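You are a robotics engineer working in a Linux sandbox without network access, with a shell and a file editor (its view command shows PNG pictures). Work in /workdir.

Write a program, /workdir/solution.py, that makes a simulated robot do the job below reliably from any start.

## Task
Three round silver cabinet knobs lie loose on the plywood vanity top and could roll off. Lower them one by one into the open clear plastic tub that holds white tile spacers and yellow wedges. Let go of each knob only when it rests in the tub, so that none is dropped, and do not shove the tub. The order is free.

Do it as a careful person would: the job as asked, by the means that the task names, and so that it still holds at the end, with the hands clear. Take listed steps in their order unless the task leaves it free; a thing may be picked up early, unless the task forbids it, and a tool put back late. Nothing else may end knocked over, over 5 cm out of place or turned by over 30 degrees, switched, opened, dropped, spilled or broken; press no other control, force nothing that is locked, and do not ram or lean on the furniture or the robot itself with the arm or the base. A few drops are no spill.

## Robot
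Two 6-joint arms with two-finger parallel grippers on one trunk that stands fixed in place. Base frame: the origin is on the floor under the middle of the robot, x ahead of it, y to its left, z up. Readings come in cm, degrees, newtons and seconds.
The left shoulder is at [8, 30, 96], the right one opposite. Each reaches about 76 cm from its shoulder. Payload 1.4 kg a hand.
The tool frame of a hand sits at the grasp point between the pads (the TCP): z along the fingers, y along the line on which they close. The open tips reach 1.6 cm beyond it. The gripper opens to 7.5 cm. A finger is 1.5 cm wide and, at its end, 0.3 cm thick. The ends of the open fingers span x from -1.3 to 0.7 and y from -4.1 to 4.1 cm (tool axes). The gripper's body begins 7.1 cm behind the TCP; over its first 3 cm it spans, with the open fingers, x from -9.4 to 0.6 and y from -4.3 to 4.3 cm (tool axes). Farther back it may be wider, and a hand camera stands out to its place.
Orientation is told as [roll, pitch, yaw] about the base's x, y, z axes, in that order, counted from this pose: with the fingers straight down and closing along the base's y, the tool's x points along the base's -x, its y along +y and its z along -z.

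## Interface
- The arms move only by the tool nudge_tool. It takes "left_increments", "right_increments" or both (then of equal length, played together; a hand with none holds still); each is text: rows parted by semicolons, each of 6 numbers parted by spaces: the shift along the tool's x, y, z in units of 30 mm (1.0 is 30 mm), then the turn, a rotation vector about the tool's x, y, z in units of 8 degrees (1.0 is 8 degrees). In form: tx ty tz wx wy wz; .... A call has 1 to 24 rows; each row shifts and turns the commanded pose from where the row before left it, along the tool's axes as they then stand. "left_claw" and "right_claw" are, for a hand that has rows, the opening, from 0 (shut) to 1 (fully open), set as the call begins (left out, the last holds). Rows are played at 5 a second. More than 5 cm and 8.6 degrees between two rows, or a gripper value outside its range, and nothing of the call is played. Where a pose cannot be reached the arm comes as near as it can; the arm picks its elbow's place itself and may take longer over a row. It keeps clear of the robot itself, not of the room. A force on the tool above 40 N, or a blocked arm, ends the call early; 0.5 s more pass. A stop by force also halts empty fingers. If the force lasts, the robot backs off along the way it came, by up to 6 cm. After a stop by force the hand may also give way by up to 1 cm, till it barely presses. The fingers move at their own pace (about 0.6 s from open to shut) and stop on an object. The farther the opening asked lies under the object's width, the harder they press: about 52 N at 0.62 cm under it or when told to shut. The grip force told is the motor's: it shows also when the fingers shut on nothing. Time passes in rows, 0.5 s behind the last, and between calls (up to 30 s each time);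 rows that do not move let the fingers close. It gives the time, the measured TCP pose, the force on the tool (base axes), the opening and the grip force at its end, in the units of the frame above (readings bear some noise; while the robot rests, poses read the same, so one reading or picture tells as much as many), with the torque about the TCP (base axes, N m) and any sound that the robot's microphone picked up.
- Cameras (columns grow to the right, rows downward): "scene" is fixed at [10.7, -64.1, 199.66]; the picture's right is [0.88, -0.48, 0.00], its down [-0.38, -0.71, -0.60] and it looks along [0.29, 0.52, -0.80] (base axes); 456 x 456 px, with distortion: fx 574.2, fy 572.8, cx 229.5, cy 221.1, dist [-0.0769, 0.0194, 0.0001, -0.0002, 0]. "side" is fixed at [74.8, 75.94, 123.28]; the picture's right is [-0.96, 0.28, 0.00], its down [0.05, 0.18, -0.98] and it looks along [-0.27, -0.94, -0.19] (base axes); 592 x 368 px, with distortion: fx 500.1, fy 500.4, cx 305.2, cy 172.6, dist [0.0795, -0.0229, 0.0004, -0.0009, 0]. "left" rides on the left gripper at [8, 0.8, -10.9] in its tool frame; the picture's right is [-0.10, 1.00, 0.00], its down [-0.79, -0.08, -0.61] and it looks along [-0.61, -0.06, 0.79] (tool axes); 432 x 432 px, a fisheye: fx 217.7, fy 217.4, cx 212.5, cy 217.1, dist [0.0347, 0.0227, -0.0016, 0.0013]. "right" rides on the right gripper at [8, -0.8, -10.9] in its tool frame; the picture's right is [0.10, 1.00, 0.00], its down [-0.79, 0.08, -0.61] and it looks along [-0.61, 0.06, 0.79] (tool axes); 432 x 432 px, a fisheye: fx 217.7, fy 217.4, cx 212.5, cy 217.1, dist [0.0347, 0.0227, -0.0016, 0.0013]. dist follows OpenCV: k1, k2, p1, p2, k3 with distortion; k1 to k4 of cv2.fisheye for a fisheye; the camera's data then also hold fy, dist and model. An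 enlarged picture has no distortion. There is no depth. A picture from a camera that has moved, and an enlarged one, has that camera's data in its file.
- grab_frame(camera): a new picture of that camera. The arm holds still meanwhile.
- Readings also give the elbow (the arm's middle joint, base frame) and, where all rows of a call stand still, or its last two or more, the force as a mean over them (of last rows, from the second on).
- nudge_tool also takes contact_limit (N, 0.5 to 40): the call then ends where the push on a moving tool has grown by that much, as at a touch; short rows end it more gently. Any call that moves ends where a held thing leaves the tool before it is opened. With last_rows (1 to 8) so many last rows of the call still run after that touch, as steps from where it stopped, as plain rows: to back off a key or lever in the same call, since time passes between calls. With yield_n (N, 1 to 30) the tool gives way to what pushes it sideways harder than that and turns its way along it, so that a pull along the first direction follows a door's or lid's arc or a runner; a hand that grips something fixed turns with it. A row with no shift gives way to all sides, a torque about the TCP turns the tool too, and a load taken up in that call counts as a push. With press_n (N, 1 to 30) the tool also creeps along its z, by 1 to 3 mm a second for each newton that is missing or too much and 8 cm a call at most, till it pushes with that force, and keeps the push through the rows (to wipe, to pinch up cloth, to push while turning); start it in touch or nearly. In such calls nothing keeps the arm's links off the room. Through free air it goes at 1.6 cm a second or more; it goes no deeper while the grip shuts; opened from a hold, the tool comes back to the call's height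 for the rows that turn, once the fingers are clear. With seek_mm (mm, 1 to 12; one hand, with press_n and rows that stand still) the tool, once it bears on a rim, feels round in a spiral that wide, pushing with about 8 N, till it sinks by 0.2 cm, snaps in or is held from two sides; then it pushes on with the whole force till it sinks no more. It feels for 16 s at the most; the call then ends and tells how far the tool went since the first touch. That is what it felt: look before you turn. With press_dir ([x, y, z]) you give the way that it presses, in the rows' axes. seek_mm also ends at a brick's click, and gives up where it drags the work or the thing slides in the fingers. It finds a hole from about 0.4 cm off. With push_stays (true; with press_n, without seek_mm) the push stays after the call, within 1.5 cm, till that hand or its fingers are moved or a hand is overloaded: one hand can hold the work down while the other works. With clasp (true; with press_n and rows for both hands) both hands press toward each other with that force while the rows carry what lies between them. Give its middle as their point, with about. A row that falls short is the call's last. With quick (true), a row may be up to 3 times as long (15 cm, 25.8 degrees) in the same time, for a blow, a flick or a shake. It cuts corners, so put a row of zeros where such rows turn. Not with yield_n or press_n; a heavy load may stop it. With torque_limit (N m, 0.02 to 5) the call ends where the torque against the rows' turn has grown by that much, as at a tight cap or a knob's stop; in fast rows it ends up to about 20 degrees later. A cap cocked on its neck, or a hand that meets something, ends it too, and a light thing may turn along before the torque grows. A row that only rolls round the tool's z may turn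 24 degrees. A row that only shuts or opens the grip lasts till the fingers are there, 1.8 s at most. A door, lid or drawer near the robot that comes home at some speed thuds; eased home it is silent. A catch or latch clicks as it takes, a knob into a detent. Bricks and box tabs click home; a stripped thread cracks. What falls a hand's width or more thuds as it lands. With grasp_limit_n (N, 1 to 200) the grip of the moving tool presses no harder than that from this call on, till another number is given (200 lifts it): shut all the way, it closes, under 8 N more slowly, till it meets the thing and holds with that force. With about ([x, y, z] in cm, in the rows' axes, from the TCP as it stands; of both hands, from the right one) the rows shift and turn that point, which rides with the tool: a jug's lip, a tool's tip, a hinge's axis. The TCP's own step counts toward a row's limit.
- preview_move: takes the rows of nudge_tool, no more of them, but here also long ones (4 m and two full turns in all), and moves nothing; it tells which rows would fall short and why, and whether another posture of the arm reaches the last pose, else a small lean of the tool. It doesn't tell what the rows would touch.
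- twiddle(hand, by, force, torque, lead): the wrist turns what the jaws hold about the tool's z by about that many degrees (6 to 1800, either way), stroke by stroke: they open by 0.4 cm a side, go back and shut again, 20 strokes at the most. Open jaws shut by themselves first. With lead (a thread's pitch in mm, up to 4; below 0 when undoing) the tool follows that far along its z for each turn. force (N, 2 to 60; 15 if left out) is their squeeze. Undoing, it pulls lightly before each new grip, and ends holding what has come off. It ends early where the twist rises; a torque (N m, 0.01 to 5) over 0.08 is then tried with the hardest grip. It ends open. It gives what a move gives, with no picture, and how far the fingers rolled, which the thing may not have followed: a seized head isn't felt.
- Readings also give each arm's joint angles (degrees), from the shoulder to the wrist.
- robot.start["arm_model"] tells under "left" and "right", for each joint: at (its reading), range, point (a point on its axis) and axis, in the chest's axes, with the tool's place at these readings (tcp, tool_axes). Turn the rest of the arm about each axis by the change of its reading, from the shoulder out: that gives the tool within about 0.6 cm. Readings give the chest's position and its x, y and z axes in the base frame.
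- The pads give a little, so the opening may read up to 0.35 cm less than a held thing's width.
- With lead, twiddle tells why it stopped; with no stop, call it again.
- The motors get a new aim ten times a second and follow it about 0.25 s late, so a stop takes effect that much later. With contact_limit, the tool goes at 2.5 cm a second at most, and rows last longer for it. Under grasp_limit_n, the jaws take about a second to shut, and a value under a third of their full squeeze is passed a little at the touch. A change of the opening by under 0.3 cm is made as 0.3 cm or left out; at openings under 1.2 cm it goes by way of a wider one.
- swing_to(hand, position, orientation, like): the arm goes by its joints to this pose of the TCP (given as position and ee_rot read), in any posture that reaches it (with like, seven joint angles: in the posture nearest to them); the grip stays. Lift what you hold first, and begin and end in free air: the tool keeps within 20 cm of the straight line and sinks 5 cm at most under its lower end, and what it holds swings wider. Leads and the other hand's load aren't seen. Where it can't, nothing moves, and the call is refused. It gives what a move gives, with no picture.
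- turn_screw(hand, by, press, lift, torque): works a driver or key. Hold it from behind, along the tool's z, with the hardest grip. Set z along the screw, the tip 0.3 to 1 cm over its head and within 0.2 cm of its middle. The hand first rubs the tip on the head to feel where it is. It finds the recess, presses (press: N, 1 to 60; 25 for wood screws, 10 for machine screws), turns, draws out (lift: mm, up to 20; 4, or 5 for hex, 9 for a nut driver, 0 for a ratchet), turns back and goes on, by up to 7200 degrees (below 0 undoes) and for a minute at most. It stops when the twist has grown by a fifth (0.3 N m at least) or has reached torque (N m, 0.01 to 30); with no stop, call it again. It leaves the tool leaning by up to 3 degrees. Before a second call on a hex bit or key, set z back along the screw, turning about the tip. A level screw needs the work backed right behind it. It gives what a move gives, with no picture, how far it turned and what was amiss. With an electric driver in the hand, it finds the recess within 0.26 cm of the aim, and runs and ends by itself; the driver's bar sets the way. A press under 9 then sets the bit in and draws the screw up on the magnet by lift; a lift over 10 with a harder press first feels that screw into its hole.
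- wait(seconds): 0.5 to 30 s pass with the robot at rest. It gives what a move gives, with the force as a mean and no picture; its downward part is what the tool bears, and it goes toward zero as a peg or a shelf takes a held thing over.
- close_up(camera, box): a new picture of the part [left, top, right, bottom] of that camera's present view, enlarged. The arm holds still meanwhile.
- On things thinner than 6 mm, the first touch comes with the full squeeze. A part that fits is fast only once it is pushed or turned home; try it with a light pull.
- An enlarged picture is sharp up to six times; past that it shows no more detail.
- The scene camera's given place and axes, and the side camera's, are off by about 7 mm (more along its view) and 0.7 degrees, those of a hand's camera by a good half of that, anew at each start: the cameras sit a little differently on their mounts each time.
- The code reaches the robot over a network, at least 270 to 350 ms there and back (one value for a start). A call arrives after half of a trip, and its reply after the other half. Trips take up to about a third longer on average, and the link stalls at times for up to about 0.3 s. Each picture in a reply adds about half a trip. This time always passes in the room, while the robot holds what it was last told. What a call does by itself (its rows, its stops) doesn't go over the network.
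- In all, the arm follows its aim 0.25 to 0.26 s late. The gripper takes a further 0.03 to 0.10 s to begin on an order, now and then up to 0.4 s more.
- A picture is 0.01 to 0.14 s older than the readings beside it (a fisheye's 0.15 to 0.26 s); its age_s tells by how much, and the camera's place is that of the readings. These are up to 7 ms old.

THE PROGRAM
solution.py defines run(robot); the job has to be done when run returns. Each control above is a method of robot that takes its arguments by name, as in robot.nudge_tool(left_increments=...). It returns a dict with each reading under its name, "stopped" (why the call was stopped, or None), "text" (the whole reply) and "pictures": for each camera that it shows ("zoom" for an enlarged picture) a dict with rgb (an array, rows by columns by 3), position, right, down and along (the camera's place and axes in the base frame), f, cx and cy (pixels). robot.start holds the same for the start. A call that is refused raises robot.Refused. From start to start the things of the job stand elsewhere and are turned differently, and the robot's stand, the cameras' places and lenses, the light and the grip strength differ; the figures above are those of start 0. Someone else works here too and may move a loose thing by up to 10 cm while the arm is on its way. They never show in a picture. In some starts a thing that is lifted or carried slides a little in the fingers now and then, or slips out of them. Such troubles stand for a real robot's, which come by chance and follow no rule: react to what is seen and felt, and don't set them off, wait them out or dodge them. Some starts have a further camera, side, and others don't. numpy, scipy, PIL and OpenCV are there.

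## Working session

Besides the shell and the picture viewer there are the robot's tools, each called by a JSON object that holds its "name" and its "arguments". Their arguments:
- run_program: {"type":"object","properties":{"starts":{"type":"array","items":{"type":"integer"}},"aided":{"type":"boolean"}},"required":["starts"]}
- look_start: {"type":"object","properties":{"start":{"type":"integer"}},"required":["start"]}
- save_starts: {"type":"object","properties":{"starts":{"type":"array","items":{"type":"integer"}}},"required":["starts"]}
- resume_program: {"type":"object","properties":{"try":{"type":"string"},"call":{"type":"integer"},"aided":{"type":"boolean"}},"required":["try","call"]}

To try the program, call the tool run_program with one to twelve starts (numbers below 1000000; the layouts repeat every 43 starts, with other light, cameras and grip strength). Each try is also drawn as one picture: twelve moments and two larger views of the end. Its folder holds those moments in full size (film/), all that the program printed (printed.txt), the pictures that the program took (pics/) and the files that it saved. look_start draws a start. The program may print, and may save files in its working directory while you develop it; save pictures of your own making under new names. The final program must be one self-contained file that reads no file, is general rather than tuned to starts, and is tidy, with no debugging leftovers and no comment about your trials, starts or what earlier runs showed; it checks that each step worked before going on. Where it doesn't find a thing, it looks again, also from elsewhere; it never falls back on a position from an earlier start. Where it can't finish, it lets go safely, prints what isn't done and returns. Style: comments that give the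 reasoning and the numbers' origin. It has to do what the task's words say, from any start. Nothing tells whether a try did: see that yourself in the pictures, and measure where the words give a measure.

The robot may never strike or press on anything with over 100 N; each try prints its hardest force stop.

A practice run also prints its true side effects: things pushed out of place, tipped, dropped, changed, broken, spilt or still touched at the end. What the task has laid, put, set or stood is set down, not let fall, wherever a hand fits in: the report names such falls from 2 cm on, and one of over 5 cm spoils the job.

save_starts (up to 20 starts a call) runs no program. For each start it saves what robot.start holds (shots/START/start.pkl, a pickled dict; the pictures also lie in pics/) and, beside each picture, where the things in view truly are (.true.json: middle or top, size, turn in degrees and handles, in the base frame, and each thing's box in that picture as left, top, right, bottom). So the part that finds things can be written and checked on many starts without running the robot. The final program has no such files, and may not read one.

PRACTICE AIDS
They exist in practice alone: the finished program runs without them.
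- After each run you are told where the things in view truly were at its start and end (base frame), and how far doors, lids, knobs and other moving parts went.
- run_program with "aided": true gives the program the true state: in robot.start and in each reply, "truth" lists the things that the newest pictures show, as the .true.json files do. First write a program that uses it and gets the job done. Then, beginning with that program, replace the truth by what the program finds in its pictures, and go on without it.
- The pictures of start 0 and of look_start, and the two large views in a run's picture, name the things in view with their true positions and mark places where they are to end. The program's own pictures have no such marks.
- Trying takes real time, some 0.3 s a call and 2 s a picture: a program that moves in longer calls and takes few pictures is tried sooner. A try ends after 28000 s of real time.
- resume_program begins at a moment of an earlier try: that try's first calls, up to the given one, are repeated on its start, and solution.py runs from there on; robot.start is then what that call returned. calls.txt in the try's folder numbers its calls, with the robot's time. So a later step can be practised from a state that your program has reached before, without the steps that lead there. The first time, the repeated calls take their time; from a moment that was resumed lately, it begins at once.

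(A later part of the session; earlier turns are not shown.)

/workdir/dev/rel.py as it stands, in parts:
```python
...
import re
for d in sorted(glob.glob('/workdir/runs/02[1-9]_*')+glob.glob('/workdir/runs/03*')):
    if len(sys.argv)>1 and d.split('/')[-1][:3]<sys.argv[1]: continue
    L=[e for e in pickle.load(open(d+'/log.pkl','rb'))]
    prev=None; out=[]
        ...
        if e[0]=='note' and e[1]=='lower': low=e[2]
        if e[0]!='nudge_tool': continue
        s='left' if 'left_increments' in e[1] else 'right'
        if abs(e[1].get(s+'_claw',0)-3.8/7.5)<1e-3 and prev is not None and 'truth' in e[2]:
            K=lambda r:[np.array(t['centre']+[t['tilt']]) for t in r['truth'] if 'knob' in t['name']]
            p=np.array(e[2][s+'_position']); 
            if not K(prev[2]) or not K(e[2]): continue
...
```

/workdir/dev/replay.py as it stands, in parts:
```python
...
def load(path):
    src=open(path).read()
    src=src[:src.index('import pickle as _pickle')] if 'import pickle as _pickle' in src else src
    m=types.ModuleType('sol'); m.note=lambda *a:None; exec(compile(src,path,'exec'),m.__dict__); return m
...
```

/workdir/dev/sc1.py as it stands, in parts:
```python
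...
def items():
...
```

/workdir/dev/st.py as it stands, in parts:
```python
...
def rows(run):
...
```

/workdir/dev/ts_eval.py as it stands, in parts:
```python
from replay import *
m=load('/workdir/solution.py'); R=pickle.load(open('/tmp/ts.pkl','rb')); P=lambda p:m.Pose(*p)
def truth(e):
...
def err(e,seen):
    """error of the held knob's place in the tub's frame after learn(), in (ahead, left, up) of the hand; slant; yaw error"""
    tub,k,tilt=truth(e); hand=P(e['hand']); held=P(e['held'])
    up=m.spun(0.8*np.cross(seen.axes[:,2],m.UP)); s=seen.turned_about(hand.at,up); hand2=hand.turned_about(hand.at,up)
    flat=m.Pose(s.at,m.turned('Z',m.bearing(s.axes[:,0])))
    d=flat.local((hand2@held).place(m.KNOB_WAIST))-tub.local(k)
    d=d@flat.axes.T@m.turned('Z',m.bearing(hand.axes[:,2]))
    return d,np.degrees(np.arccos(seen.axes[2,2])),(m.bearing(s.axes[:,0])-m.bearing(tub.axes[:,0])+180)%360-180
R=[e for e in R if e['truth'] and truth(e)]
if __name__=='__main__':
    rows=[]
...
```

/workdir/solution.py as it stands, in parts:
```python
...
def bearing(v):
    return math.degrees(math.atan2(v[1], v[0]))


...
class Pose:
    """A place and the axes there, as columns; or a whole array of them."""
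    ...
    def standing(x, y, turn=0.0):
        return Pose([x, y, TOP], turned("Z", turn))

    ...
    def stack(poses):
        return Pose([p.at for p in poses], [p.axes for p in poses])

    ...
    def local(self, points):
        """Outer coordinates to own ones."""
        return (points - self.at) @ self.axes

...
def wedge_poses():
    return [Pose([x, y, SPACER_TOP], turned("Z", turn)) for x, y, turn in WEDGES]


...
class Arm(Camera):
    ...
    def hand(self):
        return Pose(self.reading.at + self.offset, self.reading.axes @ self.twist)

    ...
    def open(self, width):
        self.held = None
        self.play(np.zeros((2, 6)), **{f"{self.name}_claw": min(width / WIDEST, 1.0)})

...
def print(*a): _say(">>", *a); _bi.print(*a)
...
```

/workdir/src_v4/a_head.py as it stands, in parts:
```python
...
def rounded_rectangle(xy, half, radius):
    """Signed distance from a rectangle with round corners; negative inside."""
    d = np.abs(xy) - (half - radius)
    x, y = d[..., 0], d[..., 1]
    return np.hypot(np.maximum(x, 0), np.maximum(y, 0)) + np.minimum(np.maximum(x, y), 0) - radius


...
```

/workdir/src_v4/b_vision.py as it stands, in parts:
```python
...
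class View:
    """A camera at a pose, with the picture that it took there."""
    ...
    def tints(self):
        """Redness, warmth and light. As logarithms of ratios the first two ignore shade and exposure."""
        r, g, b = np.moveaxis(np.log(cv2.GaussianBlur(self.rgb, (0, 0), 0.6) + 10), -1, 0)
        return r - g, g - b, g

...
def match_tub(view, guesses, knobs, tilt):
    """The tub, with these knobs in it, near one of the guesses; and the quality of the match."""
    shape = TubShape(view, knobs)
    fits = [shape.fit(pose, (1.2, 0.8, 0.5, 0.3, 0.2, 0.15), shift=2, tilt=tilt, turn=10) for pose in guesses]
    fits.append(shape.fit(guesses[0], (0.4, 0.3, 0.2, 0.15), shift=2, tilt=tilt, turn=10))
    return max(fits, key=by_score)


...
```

View /workdir/v/a.png

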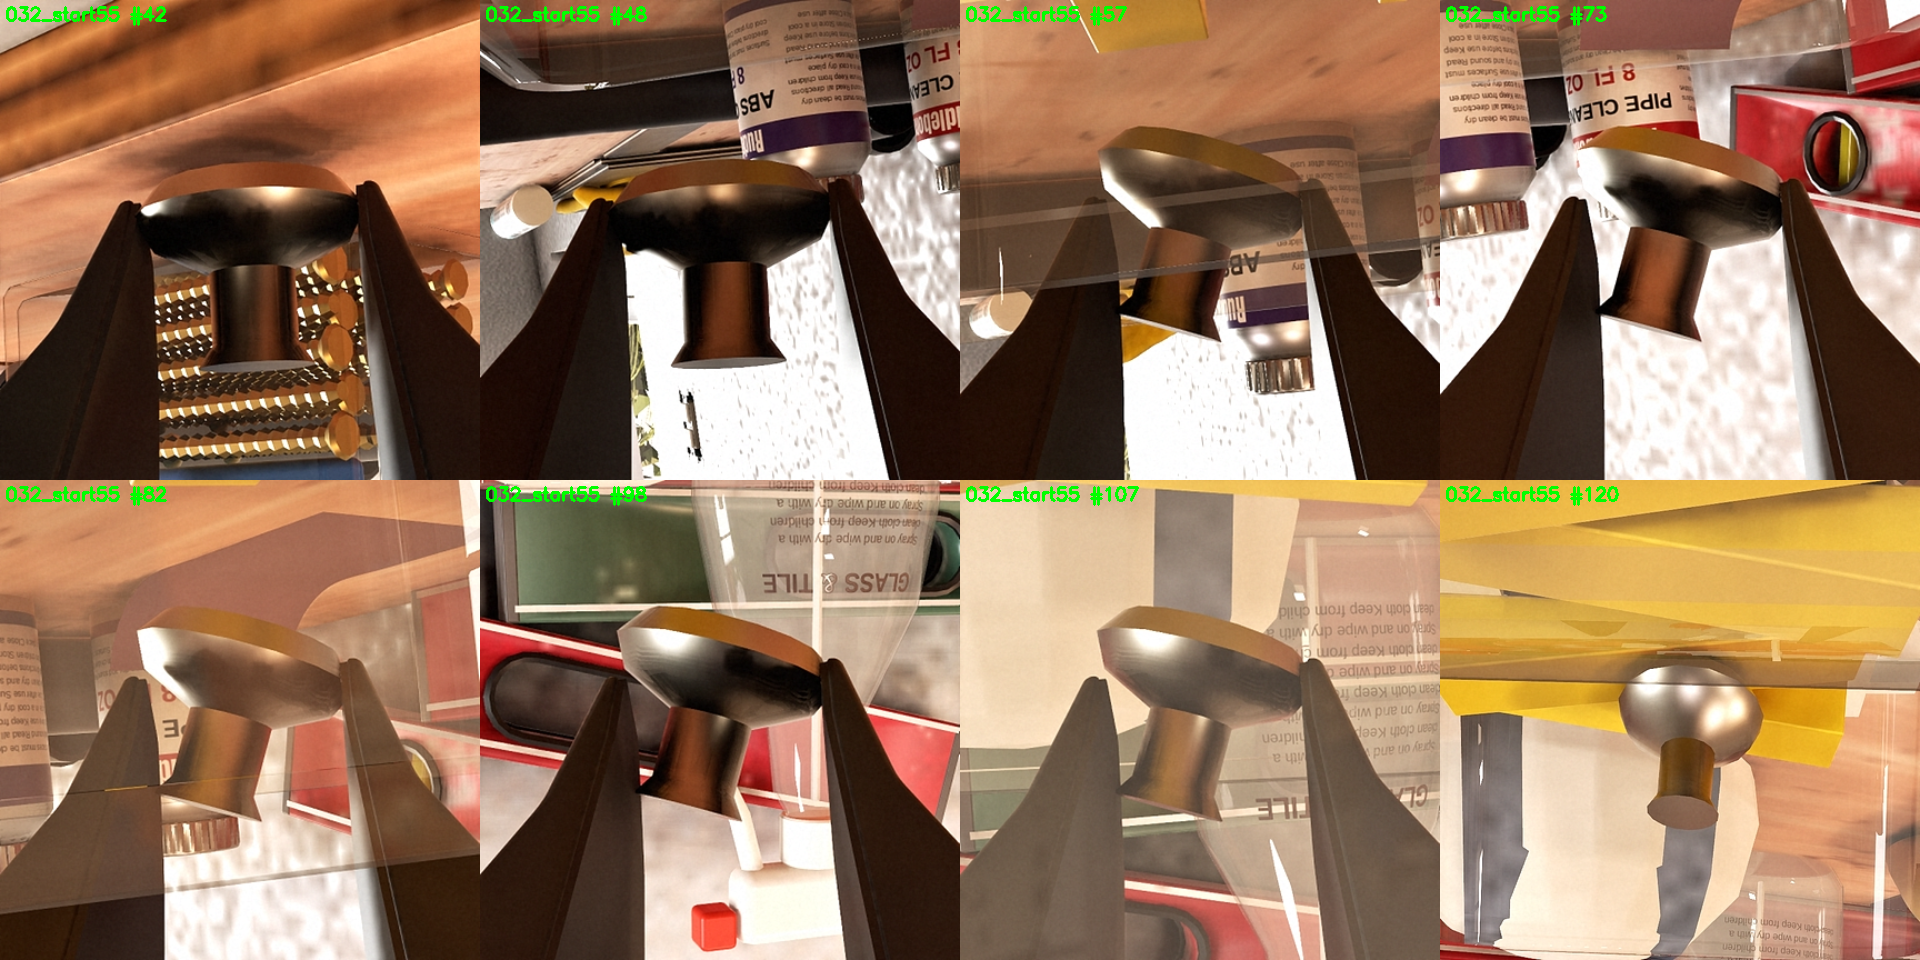

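```bash
cd /workdir/dev; cat rel.py; cat > rel2.py <<'P'
"""releases: true spot in the tub's frame, slant, movement after release"""
from replay import *
m=load('/workdir/solution.py'); rows=[]
for run in sys.argv[1:]:
  for d in sorted(glob.glob('/workdir/runs/'+run+'_*')):
    L=pickle.load(open(d+'/log.pkl','rb')); tub0=None; last=None; drop=None
    for i,e in enumerate(L):
        if e[0]=='note':
            if e[1]=='tub' and tub0 is None: tub0=m.Pose(*e[2][1])
            if e[1]=='drop': drop=e[2]
            continue
        r=e[2]
        if e[0]=='nudge_tool' and any(k.endswith('claw') and abs(v-3.8/7.5)<.01 for k,v in e[1].items()) and last:
            K=lambda T:[t for t in T if 'knob' in t['name']]
            side='left' if 'left_increments' in e[1] else 'right'; p=np.array(r[side+'_position'])
            a=min(K(last),key=lambda t:np.linalg.norm((t['centre']-p)[:2]))
            nxt=[x[2]['truth'] for x in L[i+1:i+6] if x[0]!='note' and 'truth' in x[2]][0]
            b=min(K(nxt),key=lambda t:np.linalg.norm(np.subtract(t['centre'],a['centre'])))
            t=[t for t in last if 'tub' in t['name']][0]; yaw=t['yaw']; yaw+=90*round((m.bearing(tub0.axes[:,0])-yaw)/90)
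            tub=m.Pose.standing(*t['centre'][:2],yaw); hand=m.Pose(*drop[1]); 
            la,lb=tub.local(np.array(a['centre'])),tub.local(np.array(b['centre']))
            # foot of the knob
            ws=m.Pose.stack(m.wedge_poses()); w=ws[np.abs(la[1]-ws.at[:,1]).argmin()]; al,ac,_=w.local(la)
            h=(m.bearing(hand.axes[:,2])-m.bearing((tub@w).axes[:,0])+180)%360-180
            rows.append((np.linalg.norm(lb-la),d.split('/')[-1],drop[0][:2],la[:2],al,ac,h,a['tilt'],b['tilt'],lb-la))
        if 'truth' in r and any('knob' in t['name'] for t in r['truth']) and any('tub' in t['name'] for t in r['truth']): last=r['truth']
rows.sort(key=lambda r:-r[0])
for r in rows: print('%.1f %-12s plan%s true%s along%+.1f across%+.1f head%+4.0f tilt %3d->%3d %s'%r)
P
python rel2.py 021 026 027 028 032
```

```text
from replay import *
import re
for d in sorted(glob.glob('/workdir/runs/02[1-9]_*')+glob.glob('/workdir/runs/03*')):
    if len(sys.argv)>1 and d.split('/')[-1][:3]<sys.argv[1]: continue
    L=[e for e in pickle.load(open(d+'/log.pkl','rb'))]
    prev=None; out=[]
    for i,e in enumerate(L):
        if e[0]=='note' and e[1]=='lower': low=e[2]
        if e[0]!='nudge_tool': continue
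        s='left' if 'left_increments' in e[1] else 'right'
        if abs(e[1].get(s+'_claw',0)-3.8/7.5)<1e-3 and prev is not None and 'truth' in e[2]:
            K=lambda r:[np.array(t['centre']+[t['tilt']]) for t in r['truth'] if 'knob' in t['name']]
            p=np.array(e[2][s+'_position']); 
            if not K(prev[2]) or not K(e[2]): continue
            a=min(K(prev[2]),key=lambda k:np.linalg.norm(k[:3]-p)); b=min(K(e[2]),key=lambda k:np.linalg.norm(k[:3]-a[:3]))
            dh=p-prev[2][s+'_position']
            out.append('lz%.1f hand(%.1f,%.1f) knob(%.1f,%.1f) t%d>%d'%(low[1][2],np.hypot(*dh[:2]),dh[2],np.hypot(*(b-a)[:2]),(b-a)[2],a[3],b[3]))
        prev=e
    print(d.split('/')[-1],' | '.join(out))
2.1 026_start19  plan[3.  0.8] true[3.4 1.3] along-3.8 across+1.1 head-127 tilt  13-> 69 [ 0.4  1.9 -0.7]
2.0 027_start3   plan[-2.25 -2.4 ] true[-2.42 -2.52] along+2.8 across+0.2 head +73 tilt   9-> 46 [-0.49 -1.27 -1.5 ]
1.6 026_start5   plan[-3.75 -3.2 ] true[-3.69 -3.32] along+4.0 across+1.1 head +13 tilt  21-> 11 [-0.82 -1.09 -0.9 ]
1.6 032_start48  plan[-3.75 -3.2 ] true[-3.81 -3.26] along+4.2 across+1.0 head +12 tilt  18-> 16 [-0.75 -0.96 -1.  ]
1.3 027_start4   plan[3.75 4.  ] true[3.95 3.84] along+4.2 across-1.0 head +14 tilt  90->142 [-0.26 -0.66 -1.1 ]
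1.3 032_start57  plan[0.  3.2] true[3.42 2.21] along-3.8 across+0.2 head-170 tilt   4->  7 [ 0.26  0.42 -1.2 ]
1.2 027_start2   plan[-0.75 -2.4 ] true[-0.75 -2.6 ] along+1.1 across+0.2 head +94 tilt  13-> 14 [ 0.02 -1.14 -0.5 ]
1.2 032_start43  plan[-3.   3.2] true[-2.84  3.41] along+2.5 across-1.0 head -79 tilt  19-> 14 [ 0.24  0.92 -0.7 ]
1.1 032_start43  plan[2.25 0.8 ] true[2.25 0.76] along+2.2 across+0.8 head +83 tilt  14->  7 [ 0.27  0.42 -1.  ]
1.0 028_start17  plan[-2.25 -2.4 ] true[-2.76 -3.29] along+3.1 across+1.0 head +75 tilt   1-> 20 [ 0.09 -0.99 -0.3 ]
0.9 032_start52  plan[ 3. -4.] true[ 3.14 -4.09] along+3.6 across+0.7 head -18 tilt  21-> 23 [ 0.18  0.71 -0.6 ]
0.9 021_start0   plan[0.  3.2] true[-0.21  3.99] along+0.0 across-0.8 head +78 tilt  17->  7 [ 0.15  0.91 -0.2 ]
0.9 032_start43  plan[-1.5  0.8] true[-1.58  1.09] along-1.6 across+1.0 head +93 tilt   6->  7 [ 0.16 -0.89 -0.2 ]
0.8 026_start19  plan[-1.5  3.2] true[-1.7  3.2] along+1.3 across-0.8 head -87 tilt  18-> 12 [ 0.1  0.7 -0.4]
0.8 032_start48  plan[-0.75 -0.  ] true[-1.07  0.09] along-1.1 across+0.1 head+172 tilt   9->  7 [-0.66  0.11 -0.4 ]
0.8 021_start6   plan[-3.   2.4] true[-2.95  2.32] along+2.6 across+0.1 head -76 tilt 131->114 [ 0.4   0.42 -0.5 ]
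0.7 021_start16  plan[2.25 4.  ] true[2.1  3.93] along+2.3 across-0.9 head +27 tilt  15-> 30 [ 0.26 -0.55 -0.3 ]
0.7 027_start10  plan[1.5 1.6] true[1.61 2.09] along-2.0 across+0.3 head-106 tilt   4->  7 [ 0.06  0.53 -0.4 ]
0.6 021_start19  plan[-2.25  3.2 ] true[-1.9  3.5] along+1.5 across-1.1 head -83 tilt  24->  7 [ 0.3  0.4 -0.4]
0.6 028_start12  plan[ 1.5 -1.6] true[ 0.96 -1.9 ] along-0.6 across-0.5 head+111 tilt   7-> 12 [ 0.22 -0.52 -0.2 ]
0.6 021_start0   plan[-0.75 -0.8 ] true[-0.87 -0.46] along-0.9 across-0.5 head +92 tilt   7-> 14 [-0.33  0.38 -0.3 ]
0.6 028_start13  plan[2.25 4.  ] true[2.54 4.07] along+2.8 across-0.8 head +30 tilt  17-> 33 [ 0.04 -0.5  -0.3 ]
0.5 021_start9   plan[2.25 4.  ] true[2.57 3.79] along+2.8 across-1.1 head +35 tilt   5-> 22 [ 0.21 -0.39 -0.3 ]
0.5 027_start1   plan[-0.75 -0.8 ] true[-0.7 -0.5] along-0.7 across-0.5 head +94 tilt   4->  7 [-0.3  0.2 -0.4]
0.5 026_start5   plan[-0.75 -0.  ] true[-1.55 -0.06] along-1.5 across-0.1 head+173 tilt  13->  7 [-0.12  0.07 -0.5 ]
0.5 032_start52  plan[3.  0.8] true[3.27 0.91] along+3.2 across+1.0 head  -6 tilt   7-> 29 [ 0.09  0.4  -0.3 ]
0.5 027_start8   plan[-1.5 -2.4] true[-1.44 -2.85] along+1.8 across+0.5 head +83 tilt   1-> 14 [-0.01 -0.42 -0.2 ]
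0.5 028_start18  plan[ 1.5 -0.8] true[ 1.72 -0.84] along+1.7 across-0.8 head -77 tilt 108->116 [ 0.21 -0.29 -0.3 ]
0.5 032_start55  plan[ 2.25 -0.  ] true[ 1.95 -0.25] along+2.0 across-0.2 head -80 tilt   3->  7 [ 0.41 -0.06 -0.2 ]
0.4 027_start10  plan[-0.75 -1.6 ] true[-0.87 -1.04] along-0.8 across-1.1 head +85 tilt  10->  7 [ 0.19 -0.36 -0.1 ]
0.4 027_start8   plan[-0.75  1.6 ] true[-0.81  1.16] along-0.8 across+1.1 head -87 tilt   9->  6 [ 0.08  0.35 -0.2 ]
0.4 032_start62  plan[ 0. -0.] true[-0.1  0.3] along-0.1 across+0.3 head +85 tilt   8->  7 [-0.2 -0.2 -0.3]
0.4 021_start6   plan[ 0. -0.] true[0.16 0.27] along+0.2 across+0.3 head +96 tilt  16->  7 [-0.17  0.14 -0.3 ]
0.4 032_start55  plan[ 0.75 -2.4 ] true[ 0.17 -3.31] along+0.2 across+0.9 head +92 tilt  20->  7 [ 0.32 -0.02 -0.2 ]
0.4 021_start19  plan[0.  0.8] true[0. 1.] along-0.0 across+1.0 head +85 tilt   4->  7 [ 0.1 -0.2 -0.3]
0.4 028_start15  plan[-0.75 -0.  ] true[-0.59  0.22] along-0.6 across+0.2 head+100 tilt   2->  7 [-0.11 -0.2  -0.3 ]
0.4 028_start11  plan[-0.75 -0.  ] true[-0.7  0.1] along-0.7 across+0.1 head +92 tilt   2->  7 [ 0.   0.2 -0.3]
0.3 027_start1   plan[0.75 2.4 ] true[1.  2.7] along-1.4 across-0.3 head -98 tilt   9->  7 [ 0.2 -0.2 -0.2]
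0.3 032_start48  plan[-3.75  3.2 ] true[-3.76  4.08] along-3.5 across-0.7 head+159 tilt  18->  7 [-0.12  0.07 -0.3 ]
0.3 032_start62  plan[-3.   2.4] true[-2.8  2.4] along+2.4 across-0.0 head -72 tilt  17->  7 [ 0.1  0.1 -0.3]
0.3 032_start57  plan[ 2.25 -0.  ] true[ 2.62 -0.17] along+2.6 across-0.1 head  +2 tilt   0->  7 [-0.21  0.08 -0.2 ]
0.3 027_start3   plan[-0.75  1.6 ] true[-1.14  1.76] along+0.8 across+0.6 head +91 tilt  11->  5 [-0.03  0.22 -0.2 ]
0.3 021_start19  plan[ 3. -0.] true[3.3 0.3] along+3.3 across+0.4 head +25 tilt  20->  7 [ 0.2  0.1 -0.2]
0.3 026_start9   plan[ 0.75 -1.6 ] true[ 0.97 -1.87] along-0.6 across-0.6 head-172 tilt   3->  9 [ 0.21 -0.19  0.  ]
0.2 026_start19  plan[-0.75 -0.8 ] true[-0.7 -0.7] along-0.7 across-0.7 head +85 tilt 115->101 [-0.1  0.1 -0.2]
0.2 027_start2   plan[ 3. -0.] true[3.06 0.27] along+3.0 across+0.4 head -16 tilt   5->  7 [ 0.05 -0.22 -0.1 ]
0.2 021_start9   plan[ 0.  -1.6] true[ 0.46 -1.69] along-0.1 across-0.7 head-172 tilt   5->  7 [ 0.11 -0.2  -0.1 ]
0.2 027_start4   plan[0. 4.] true[0.15 4.07] along+0.4 across-0.7 head +98 tilt 113->110 [-0.19 -0.12  0.  ]
0.2 021_start9   plan[ 3.75 -0.  ] true[ 4.   -0.06] along+4.0 across+0.1 head +18 tilt  13->  7 [-0.   0.1 -0.2]
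0.2 027_start4   plan[ 1.5 -0. ] true[ 1.84 -0.02] along+1.8 across+0.0 head  +7 tilt   1->  7 [-0.09  0.05 -0.2 ]
0.2 028_start17  plan[ 1.5 -0. ] true[ 1.28 -0.81] along+1.3 across-0.8 head -85 tilt   1->  7 [ 0.08 -0.06 -0.2 ]
0.2 021_start16  plan[ 3.75 -0.  ] true[ 3.86 -0.04] along+3.9 across+0.1 head +20 tilt  15->  7 [ 0.1   0.03 -0.2 ]
0.2 028_start13  plan[-1.5  2.4] true[-1.41  2.65] along+1.0 across-0.2 head -85 tilt   8->  7 [ 0.05  0.08 -0.2 ]
0.2 021_start6   plan[1.5 3.2] true[1.37 3.28] along-1.7 across-0.9 head -86 tilt  19->  9 [-0.19  0.04 -0.1 ]
0.2 028_start15  plan[ 3. -0.] true[ 3.4  -0.02] along+3.4 across+0.1 head +22 tilt  11->  7 [0.01 0.2  0.  ]
0.2 032_start55  plan[-3.   2.4] true[-2.74  2.29] along+2.4 across+0.1 head -10 tilt  17->  7 [ 0.   0.  -0.2]
0.2 027_start8   plan[ 3. -0.] true[ 3.25 -0.25] along+3.3 across-0.1 head  -9 tilt  14->  7 [ 0.   0.  -0.2]
0.2 026_start14  plan[0.  2.4] true[0.51 2.15] along-0.9 across+0.2 head-171 tilt   3->  7 [ 0.09  0.11 -0.1 ]
0.2 028_start15  plan[0.  3.2] true[0.22 3.49] along-0.6 across-1.1 head -82 tilt   7->  5 [-0.1  0.1 -0.1]
0.2 021_start16  plan[ 0.  -1.6] true[ 0.41 -1.55] along-0.0 across-0.9 head-171 tilt   7->  5 [ 0.12 -0.07 -0.1 ]
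0.1 028_start17  plan[-2.25  1.6 ] true[-2.63  1.69] along+2.3 across+0.7 head  -4 tilt  15->  7 [-0.08  0.06 -0.1 ]
0.1 028_start11  plan[-0.75  3.2 ] true[-0.8  3.7] along-0.6 across-1.1 head +93 tilt   6->  1 [ 0.   0.1 -0.1]
0.1 027_start10  plan[-3.   2.4] true[-3.38  2.2 ] along+3.0 across+0.2 head -23 tilt  11->  7 [-0.03  0.1  -0.1 ]
0.1 028_start13  plan[ 3. -0.] true[3.19 0.01] along+3.2 across+0.1 head +13 tilt   6->  7 [-0.08  0.05 -0.1 ]
0.1 028_start18  plan[-2.25 -2.4 ] true[-2.6  -2.32] along+3.0 across+0.0 head +23 tilt   5->  7 [ 0.09 -0.04 -0.1 ]
0.1 028_start11  plan[ 3. -0.] true[ 3.3 -0. ] along+3.3 across+0.1 head +22 tilt   3->  7 [-0.1  0.  -0.1]
0.1 026_start14  plan[ 3. -0.] true[ 3.72 -0.08] along+3.7 across+0.1 head  +1 tilt   3->  7 [-0.1  -0.01 -0.1 ]
0.1 028_start12  plan[-3.  -2.4] true[-3.13 -2.4 ] along+3.5 across+0.1 head +12 tilt  14->  7 [-0.04 -0.09 -0.1 ]
0.1 026_start14  plan[-0.75 -1.6 ] true[-0.25 -1.73] along+0.6 across-0.6 head-179 tilt   8->  7 [-0.1  -0.01  0.  ]
0.1 026_start9   plan[1.5 4. ] true[1.86 4.17] along+2.1 across-0.7 head +35 tilt  10->  7 [-0.   0.1  0. ]
0.1 032_start62  plan[1.5 3.2] true[1.4 3.5] along-1.8 across-1.1 head -97 tilt  14-> 14 [-0.1  0.   0. ]
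0.1 032_start52  plan[ 0.75 -1.6 ] true[ 1.16 -1.76] along-0.8 across-0.7 head-171 tilt   6->  6 [ 0.  -0.1  0. ]
0.1 027_start3   plan[ 1.5 -1.6] true[ 1.73 -1.38] along-1.3 across-1.1 head+103 tilt   1->  2 [0.08 0.05 0.  ]
0.1 021_start14  plan[ 2.25 -0.  ] true[2.81 0.04] along+2.8 across+0.1 head  +1 tilt   2->  7 [-0.1  -0.01  0.  ]
0.1 026_start5   plan[-3.   3.2] true[-3.34  3.06] along+3.0 across-0.7 head -19 tilt  14->  7 [ 0.   0.  -0.1]
0.1 026_start9   plan[ 3.75 -0.  ] true[ 3.9  -0.06] along+3.9 across+0.1 head  -6 tilt  10->  7 [ 0.   0.  -0.1]
0.1 027_start1   plan[-3.   2.4] true[-3.1  2.8] along+2.7 across-0.4 head -70 tilt   8->  7 [ 0.   0.  -0.1]
0.0 021_start14  plan[-0.75 -2.4 ] true[-0.08 -2.52] along+0.4 across+0.1 head-179 tilt   8->  7 [0. 0. 0.]
0.0 027_start2   plan[0.  1.6] true[0.26 1.99] along-0.6 across+0.4 head-177 tilt   6->  7 [0. 0. 0.]
0.0 028_start12  plan[-2.25  2.4 ] true[-2.33  2.24] along+2.0 across+0.2 head -10 tilt   5->  7 [0. 0. 0.]
```

```bash
cd /workdir/dev; cat > ts_var.py <<'P'
from ts_eval import *
import cv2,time,warnings; warnings.simplefilter('ignore')
from multiprocessing import Pool
Base=m.TubShape
def make(delta=0,direct=None,lo=0.1,span=0.9,weak=0.06,margin=0.5):
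    class T(Base):
        def feature(s):
            redness,warmth,_=s.view.tints()
            return np.clip((warmth-1.5*redness-lo)/span,0,1)*np.clip((redness+0.1)/0.1,0,1)
        def outline(s,eye):
            p,t=Base.outline(s,eye)
            if direct and eye[2]>m.TUB_HEIGHT:
                c=p+(eye-p)*((m.TUB_HEIGHT-p[:,2])/(eye[2]-p[:,2]))[:,None]
                d=m.rounded_rectangle(c[:,:2],m.TUB_HALF,m.TUB_CORNER)
                k=d<-margin
                if k.mean()>direct: return p[k],t[k]
            return p,t
        def drawn(s,pose):
            p,px,n=Base.drawn(s,pose)
            return p,px,n
    T.weak=weak
    if delta:
        class E(m.Edges):
            def across(s,px,n): return super().across(px-delta*n,n)
        return T,E
    return T,None
E0=m.Edges
def run(args):
    i,kw=args; e=R[i]; kw=dict(kw); tilt=kw.pop('tilt',lambda d:3) ; tilt=eval(tilt) if isinstance(tilt,str) else tilt
    m.Edges=E0; T,E=make(**kw); m.TubShape=T; m.Edges=E or E0
    seen,q=m.match_tub(m.View(e['pic'],P(e['pose'])),[P(e['guess'])],[P(k) for k in e['knobs']],tilt(e['doubt']))
    d,sl,yw=err(e,seen); return (q,e['doubt'],np.nan_to_num(sl),yw,*d,np.linalg.norm(seen.at-P(e['guess']).at))
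bad=lambda e:(e['run']=='032_start55' and e['n'] in range(55,110)) or (e['run']=='032_start57' and e['n']>185)
R=[e for e in R if not bad(e)]
def report(kw,pool,show=False):
    A=np.array(pool.map(run,[(i,kw) for i in range(len(R))],8)); ok=(A[:,0]>0.27)&(A[:,7]<A[:,1]+0.9); n=np.linalg.norm(A[:,4:7],axis=1); first=A[:,1]>1.2
    i57=[i for i,e in enumerate(R) if e['run']=='032_start57' and e['n']==184][0]
    print(kw,'ok%.2f q%.2f'%(ok.mean(),np.median(A[:,0])),'first',A[ok&first,4:7].mean(0),np.percentile(n[ok&first],[50,90,100]),'later',A[ok&~first,4:7].mean(0),np.percentile(n[ok&~first],[50,90,98,100]),'57:',A[i57,[0,2]],n[i57].round(1),flush=True)
    if show:
        for e,a,o,x in zip(R,A,ok,n):
            if x>show or not o or a[2]>2+1.5*a[1]: print('  ',e['run'],e['n'],len(e['knobs']),a,o)
    return A
if __name__=='__main__':
    with Pool(2) as pool:
        for kw in eval(sys.argv[1]): report(kw,pool,len(sys.argv)>2 and float(sys.argv[2]))
P
export OMP_NUM_THREADS=1; time python ts_var.py "[{},dict(delta=0.7),dict(direct=0.4),dict(lo=-0.1,span=0.6)]"
```

```text
{} ok0.95 q0.45 first [-0.47  0.08  0.26] [0.61 0.85 1.65] later [-0.18  0.05  0.19] [0.31 0.52 0.8  2.68] 57: [0.37 7.26] 2.7
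{'delta': 0.7} ok0.96 q0.48 first [-0.16  0.05  0.15] [0.31 0.55 1.36] later [-0.06  0.04  0.11] [0.2  0.41 0.74 0.86] 57: [0.38 1.  ] 0.2
{'direct': 0.4} ok0.95 q0.46 first [-0.44  0.08  0.26] [0.61 0.85 1.65] later [-0.16  0.04  0.19] [0.3  0.52 0.85 1.18] 57: [0.53 1.14] 0.1
{'lo': -0.1, 'span': 0.6} ok0.99 q0.61 first [-0.08  0.08  0.11] [0.3  0.56 2.06] later [-0.02  0.04  0.08] [0.18 0.45 0.64 0.88] 57: [0.41 0.94] 0.5
real	0m32.834s
user	1m2.842s
sys	0m0.881s
```

```bash
cd /workdir; ls; wc -l src/*; cat mk.sh; cat src/a_head.py
```

```text
dev
mk.sh
pics
runs
shots
solution.py
src
src_v1
src_v2
src_v3
src_v4
start0
v
  159 src/a_head.py
  454 src/b_vision.py
  264 src/c_arm.py
  261 src/d_plan.py
  505 src/e_job.py
   38 src/z_dev.py
 1681 total
#!/bin/sh
cd /workdir/src
if [ "$1" = final ]; then cat [a-e]_*.py | grep -v '^ *note('; else cat [a-e]_*.py z_dev.py; fi > ../solution.py
python -m pyflakes ../solution.py 2>/dev/null; python -c "import ast;ast.parse(open('/workdir/solution.py').read())"; wc -l ../solution.py
"""Lower three loose cabinet knobs, one by one, into the tub of tile spacers and wedges.

The scene camera says roughly where the knobs, the tub and the tall screw box are. A planner picks
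the arm, the grip and the spot in the tub that leave the most room. The hand's own camera then
guides the fingers, because it sits on the hand and so shares the arm's errors. A knob is let go
only after the wrist has felt it touch down on the wedges, at the height where they lie.

Units: cm and degrees, in the robot's base frame.
"""

import copy
import itertools
import math
from collections import namedtuple

import cv2
import numpy as np
from scipy.ndimage import maximum_filter
from scipy.sparse.csgraph import dijkstra
from scipy.spatial.transform import Rotation

UP = np.array([0.0, 0.0, 1.0])
SQUARE = np.eye(3)  # a frame's own axes
DOWN = np.diag([-1.0, 1.0, -1.0])  # the tool's axes at ee_rot = 0
TIP = np.array([0.7, 0.0, 1.6])  # from the TCP to between the fingers' lowest corners: a hand's pose is told there
WIDEST = 7.5  # the gripper's full opening

KNOB_COUNT = 3
TOP = 89.6  # height of the vanity; the hand camera corrects the arm's idea of it at every knob
WORK_AREA = ((30.0, 80.0), (-45.0, 55.0))  # x and y of the part of the top that the arms can reach

# The things' measured shapes. A knob is a turned part: (radius, height) from its face to its stem.
KNOB_PROFILE = np.array([(1.35, 0), (1.58, 0.4), (1.38, 0.8), (0.595, 1.2), (0.595, 2.2), (0.79, 2.5)])
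KNOB_MIDDLE = np.array([0.0, 0.0, 0.9])
KNOB_RIM = np.array([0.0, 0.0, 0.4])  # the middle of its widest ring
KNOB_WAIST = np.array([0.0, 0.0, 1.25])  # halfway between its flat ends
KNOB_WIDTH = 3.16
KNOB_SLANTS = (0, 110.6, 180)  # of its axis when it rests on its face, on its side and on its stem
KNOB_RADIUS = 1.65  # of a ball about its middle that stands in for it as an obstacle
TUB_HALF = np.array([6.5, 7.25])  # inside the rim; x runs along the wedges
TUB_HEIGHT = 7.8
TUB_WALL = 0.25
TUB_LIP = 0.8  # width of the lip, wall included
TUB_DRAFT = 0.08  # the walls lean out by so much per cm
TUB_CORNER = 1.7  # radius
SPACER_TOP = 1.9  # the wedges lie on the spacers, this high over the vanity
WEDGE_HALF = np.array([4.5, 0.95])
WEDGE_ENDS = (0.25, 1.4)  # thickness at the thin and at the thick end
WEDGES = ((-0.45, -4.82, 0), (0.37, -2.4, 178), (0.0, 0.0, -2), (-0.37, 2.4, 180), (-0.25, 4.8, 1))  # x, y, turn
BOX_HALF = np.array([5.2, 4.3])  # the screw box's green lid
BOX_HEIGHT = 17.6


# ---------------------------------------------------------------------------------------- geometry


def unit(v):
    return v / np.linalg.norm(v, axis=-1, keepdims=True)


def dot(a, b):
    return np.sum(a * b, axis=-1)


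def turned(order, *angles):
    """Rotation matrices for turns about the named moving axes; the angles may be arrays."""
    angles = np.stack(np.broadcast_arrays(*angles), axis=-1)
    rotations = Rotation.from_euler(order, angles.reshape(-1, len(order)), degrees=True)
    return rotations.as_matrix().reshape(angles.shape[:-1] + (3, 3))


def spun(rotation_vector):
    return Rotation.from_rotvec(rotation_vector).as_matrix()


def aimed(heading, tilt):
    """A hand's axes when its fingers lean from straight down by the tilt, towards the heading."""
    return turned("ZY", heading, -tilt) @ DOWN


def limited(v, length):
    return v * min(1.0, length / (np.linalg.norm(v) + 1e-9))


def bearing(v):
    return math.degrees(math.atan2(v[1], v[0]))


def combinations(*values):
    """Every combination of the values, as one flat array for each argument."""
    return [a.ravel() for a in np.meshgrid(*values, indexing="ij")]


def rounded_rectangle(xy, half, radius):
    """Signed distance from a rectangle with round corners; negative inside."""
    d = np.abs(xy) - (half - radius)
    x, y = d[..., 0], d[..., 1]
    return np.hypot(np.maximum(x, 0), np.maximum(y, 0)) + np.minimum(np.maximum(x, y), 0) - radius


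def way_out(distance, point, wanted):
    """The shortest shift that takes the point at least so far from a thing, given as its distance function."""
    here = distance(point)
    return max(wanted - here, 0) * unit(distance(point + 0.01 * SQUARE) - here)


class Pose:
    """A place and the axes there, as columns; or a whole array of them."""

    def __init__(self, at, axes):
        self.at, self.axes = np.asarray(at, float), np.asarray(axes, float)

    @staticmethod
    def standing(x, y, turn=0.0):
        return Pose([x, y, TOP], turned("Z", turn))

    @staticmethod
    def stack(poses):
        return Pose([p.at for p in poses], [p.axes for p in poses])

    def __len__(self):
        return len(self.at)

    def __getitem__(self, index):
        return Pose(self.at[index], self.axes[index])

    def __matmul__(self, other):
        return Pose(self.at + (self.axes @ other.at[..., None])[..., 0], self.axes @ other.axes)

    def inverse(self):
        return Pose(-self.at @ self.axes, self.axes.T)

    def moved(self, shift):
        return Pose(self.at + shift, self.axes)

    def turned_about(self, pivot, rotation):
        return Pose(pivot + rotation @ (self.at - pivot), rotation @ self.axes)

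    def place(self, points):
        """Own coordinates to outer ones."""
        if np.ndim(points) == 1:
            return self.at + self.axes @ points
        return self.at[..., None, :] + points @ np.swapaxes(self.axes, -1, -2)

    def local(self, points):
        """Outer coordinates to own ones."""
        return (points - self.at) @ self.axes

    def towards(self, other, share):
        turn = Rotation.from_matrix(other.axes @ np.swapaxes(self.axes, -1, -2)).as_rotvec()
        return Pose(self.at + share * (other.at - self.at), spun(share * turn) @ self.axes)

    def angle_to(self, other):
        return np.degrees(np.arccos(np.clip((np.sum(self.axes * other.axes, axis=(-2, -1)) - 1) / 2, -1, 1)))

    def line_to(self, other, step, turn_step):
        """Evenly spaced poses from this one to the other, both included."""
        count = max(np.linalg.norm(other.at - self.at) / step, self.angle_to(other) / turn_step, 1)
        return self.towards(other, np.linspace(0, 1, math.ceil(count) + 1)[:, None])
```

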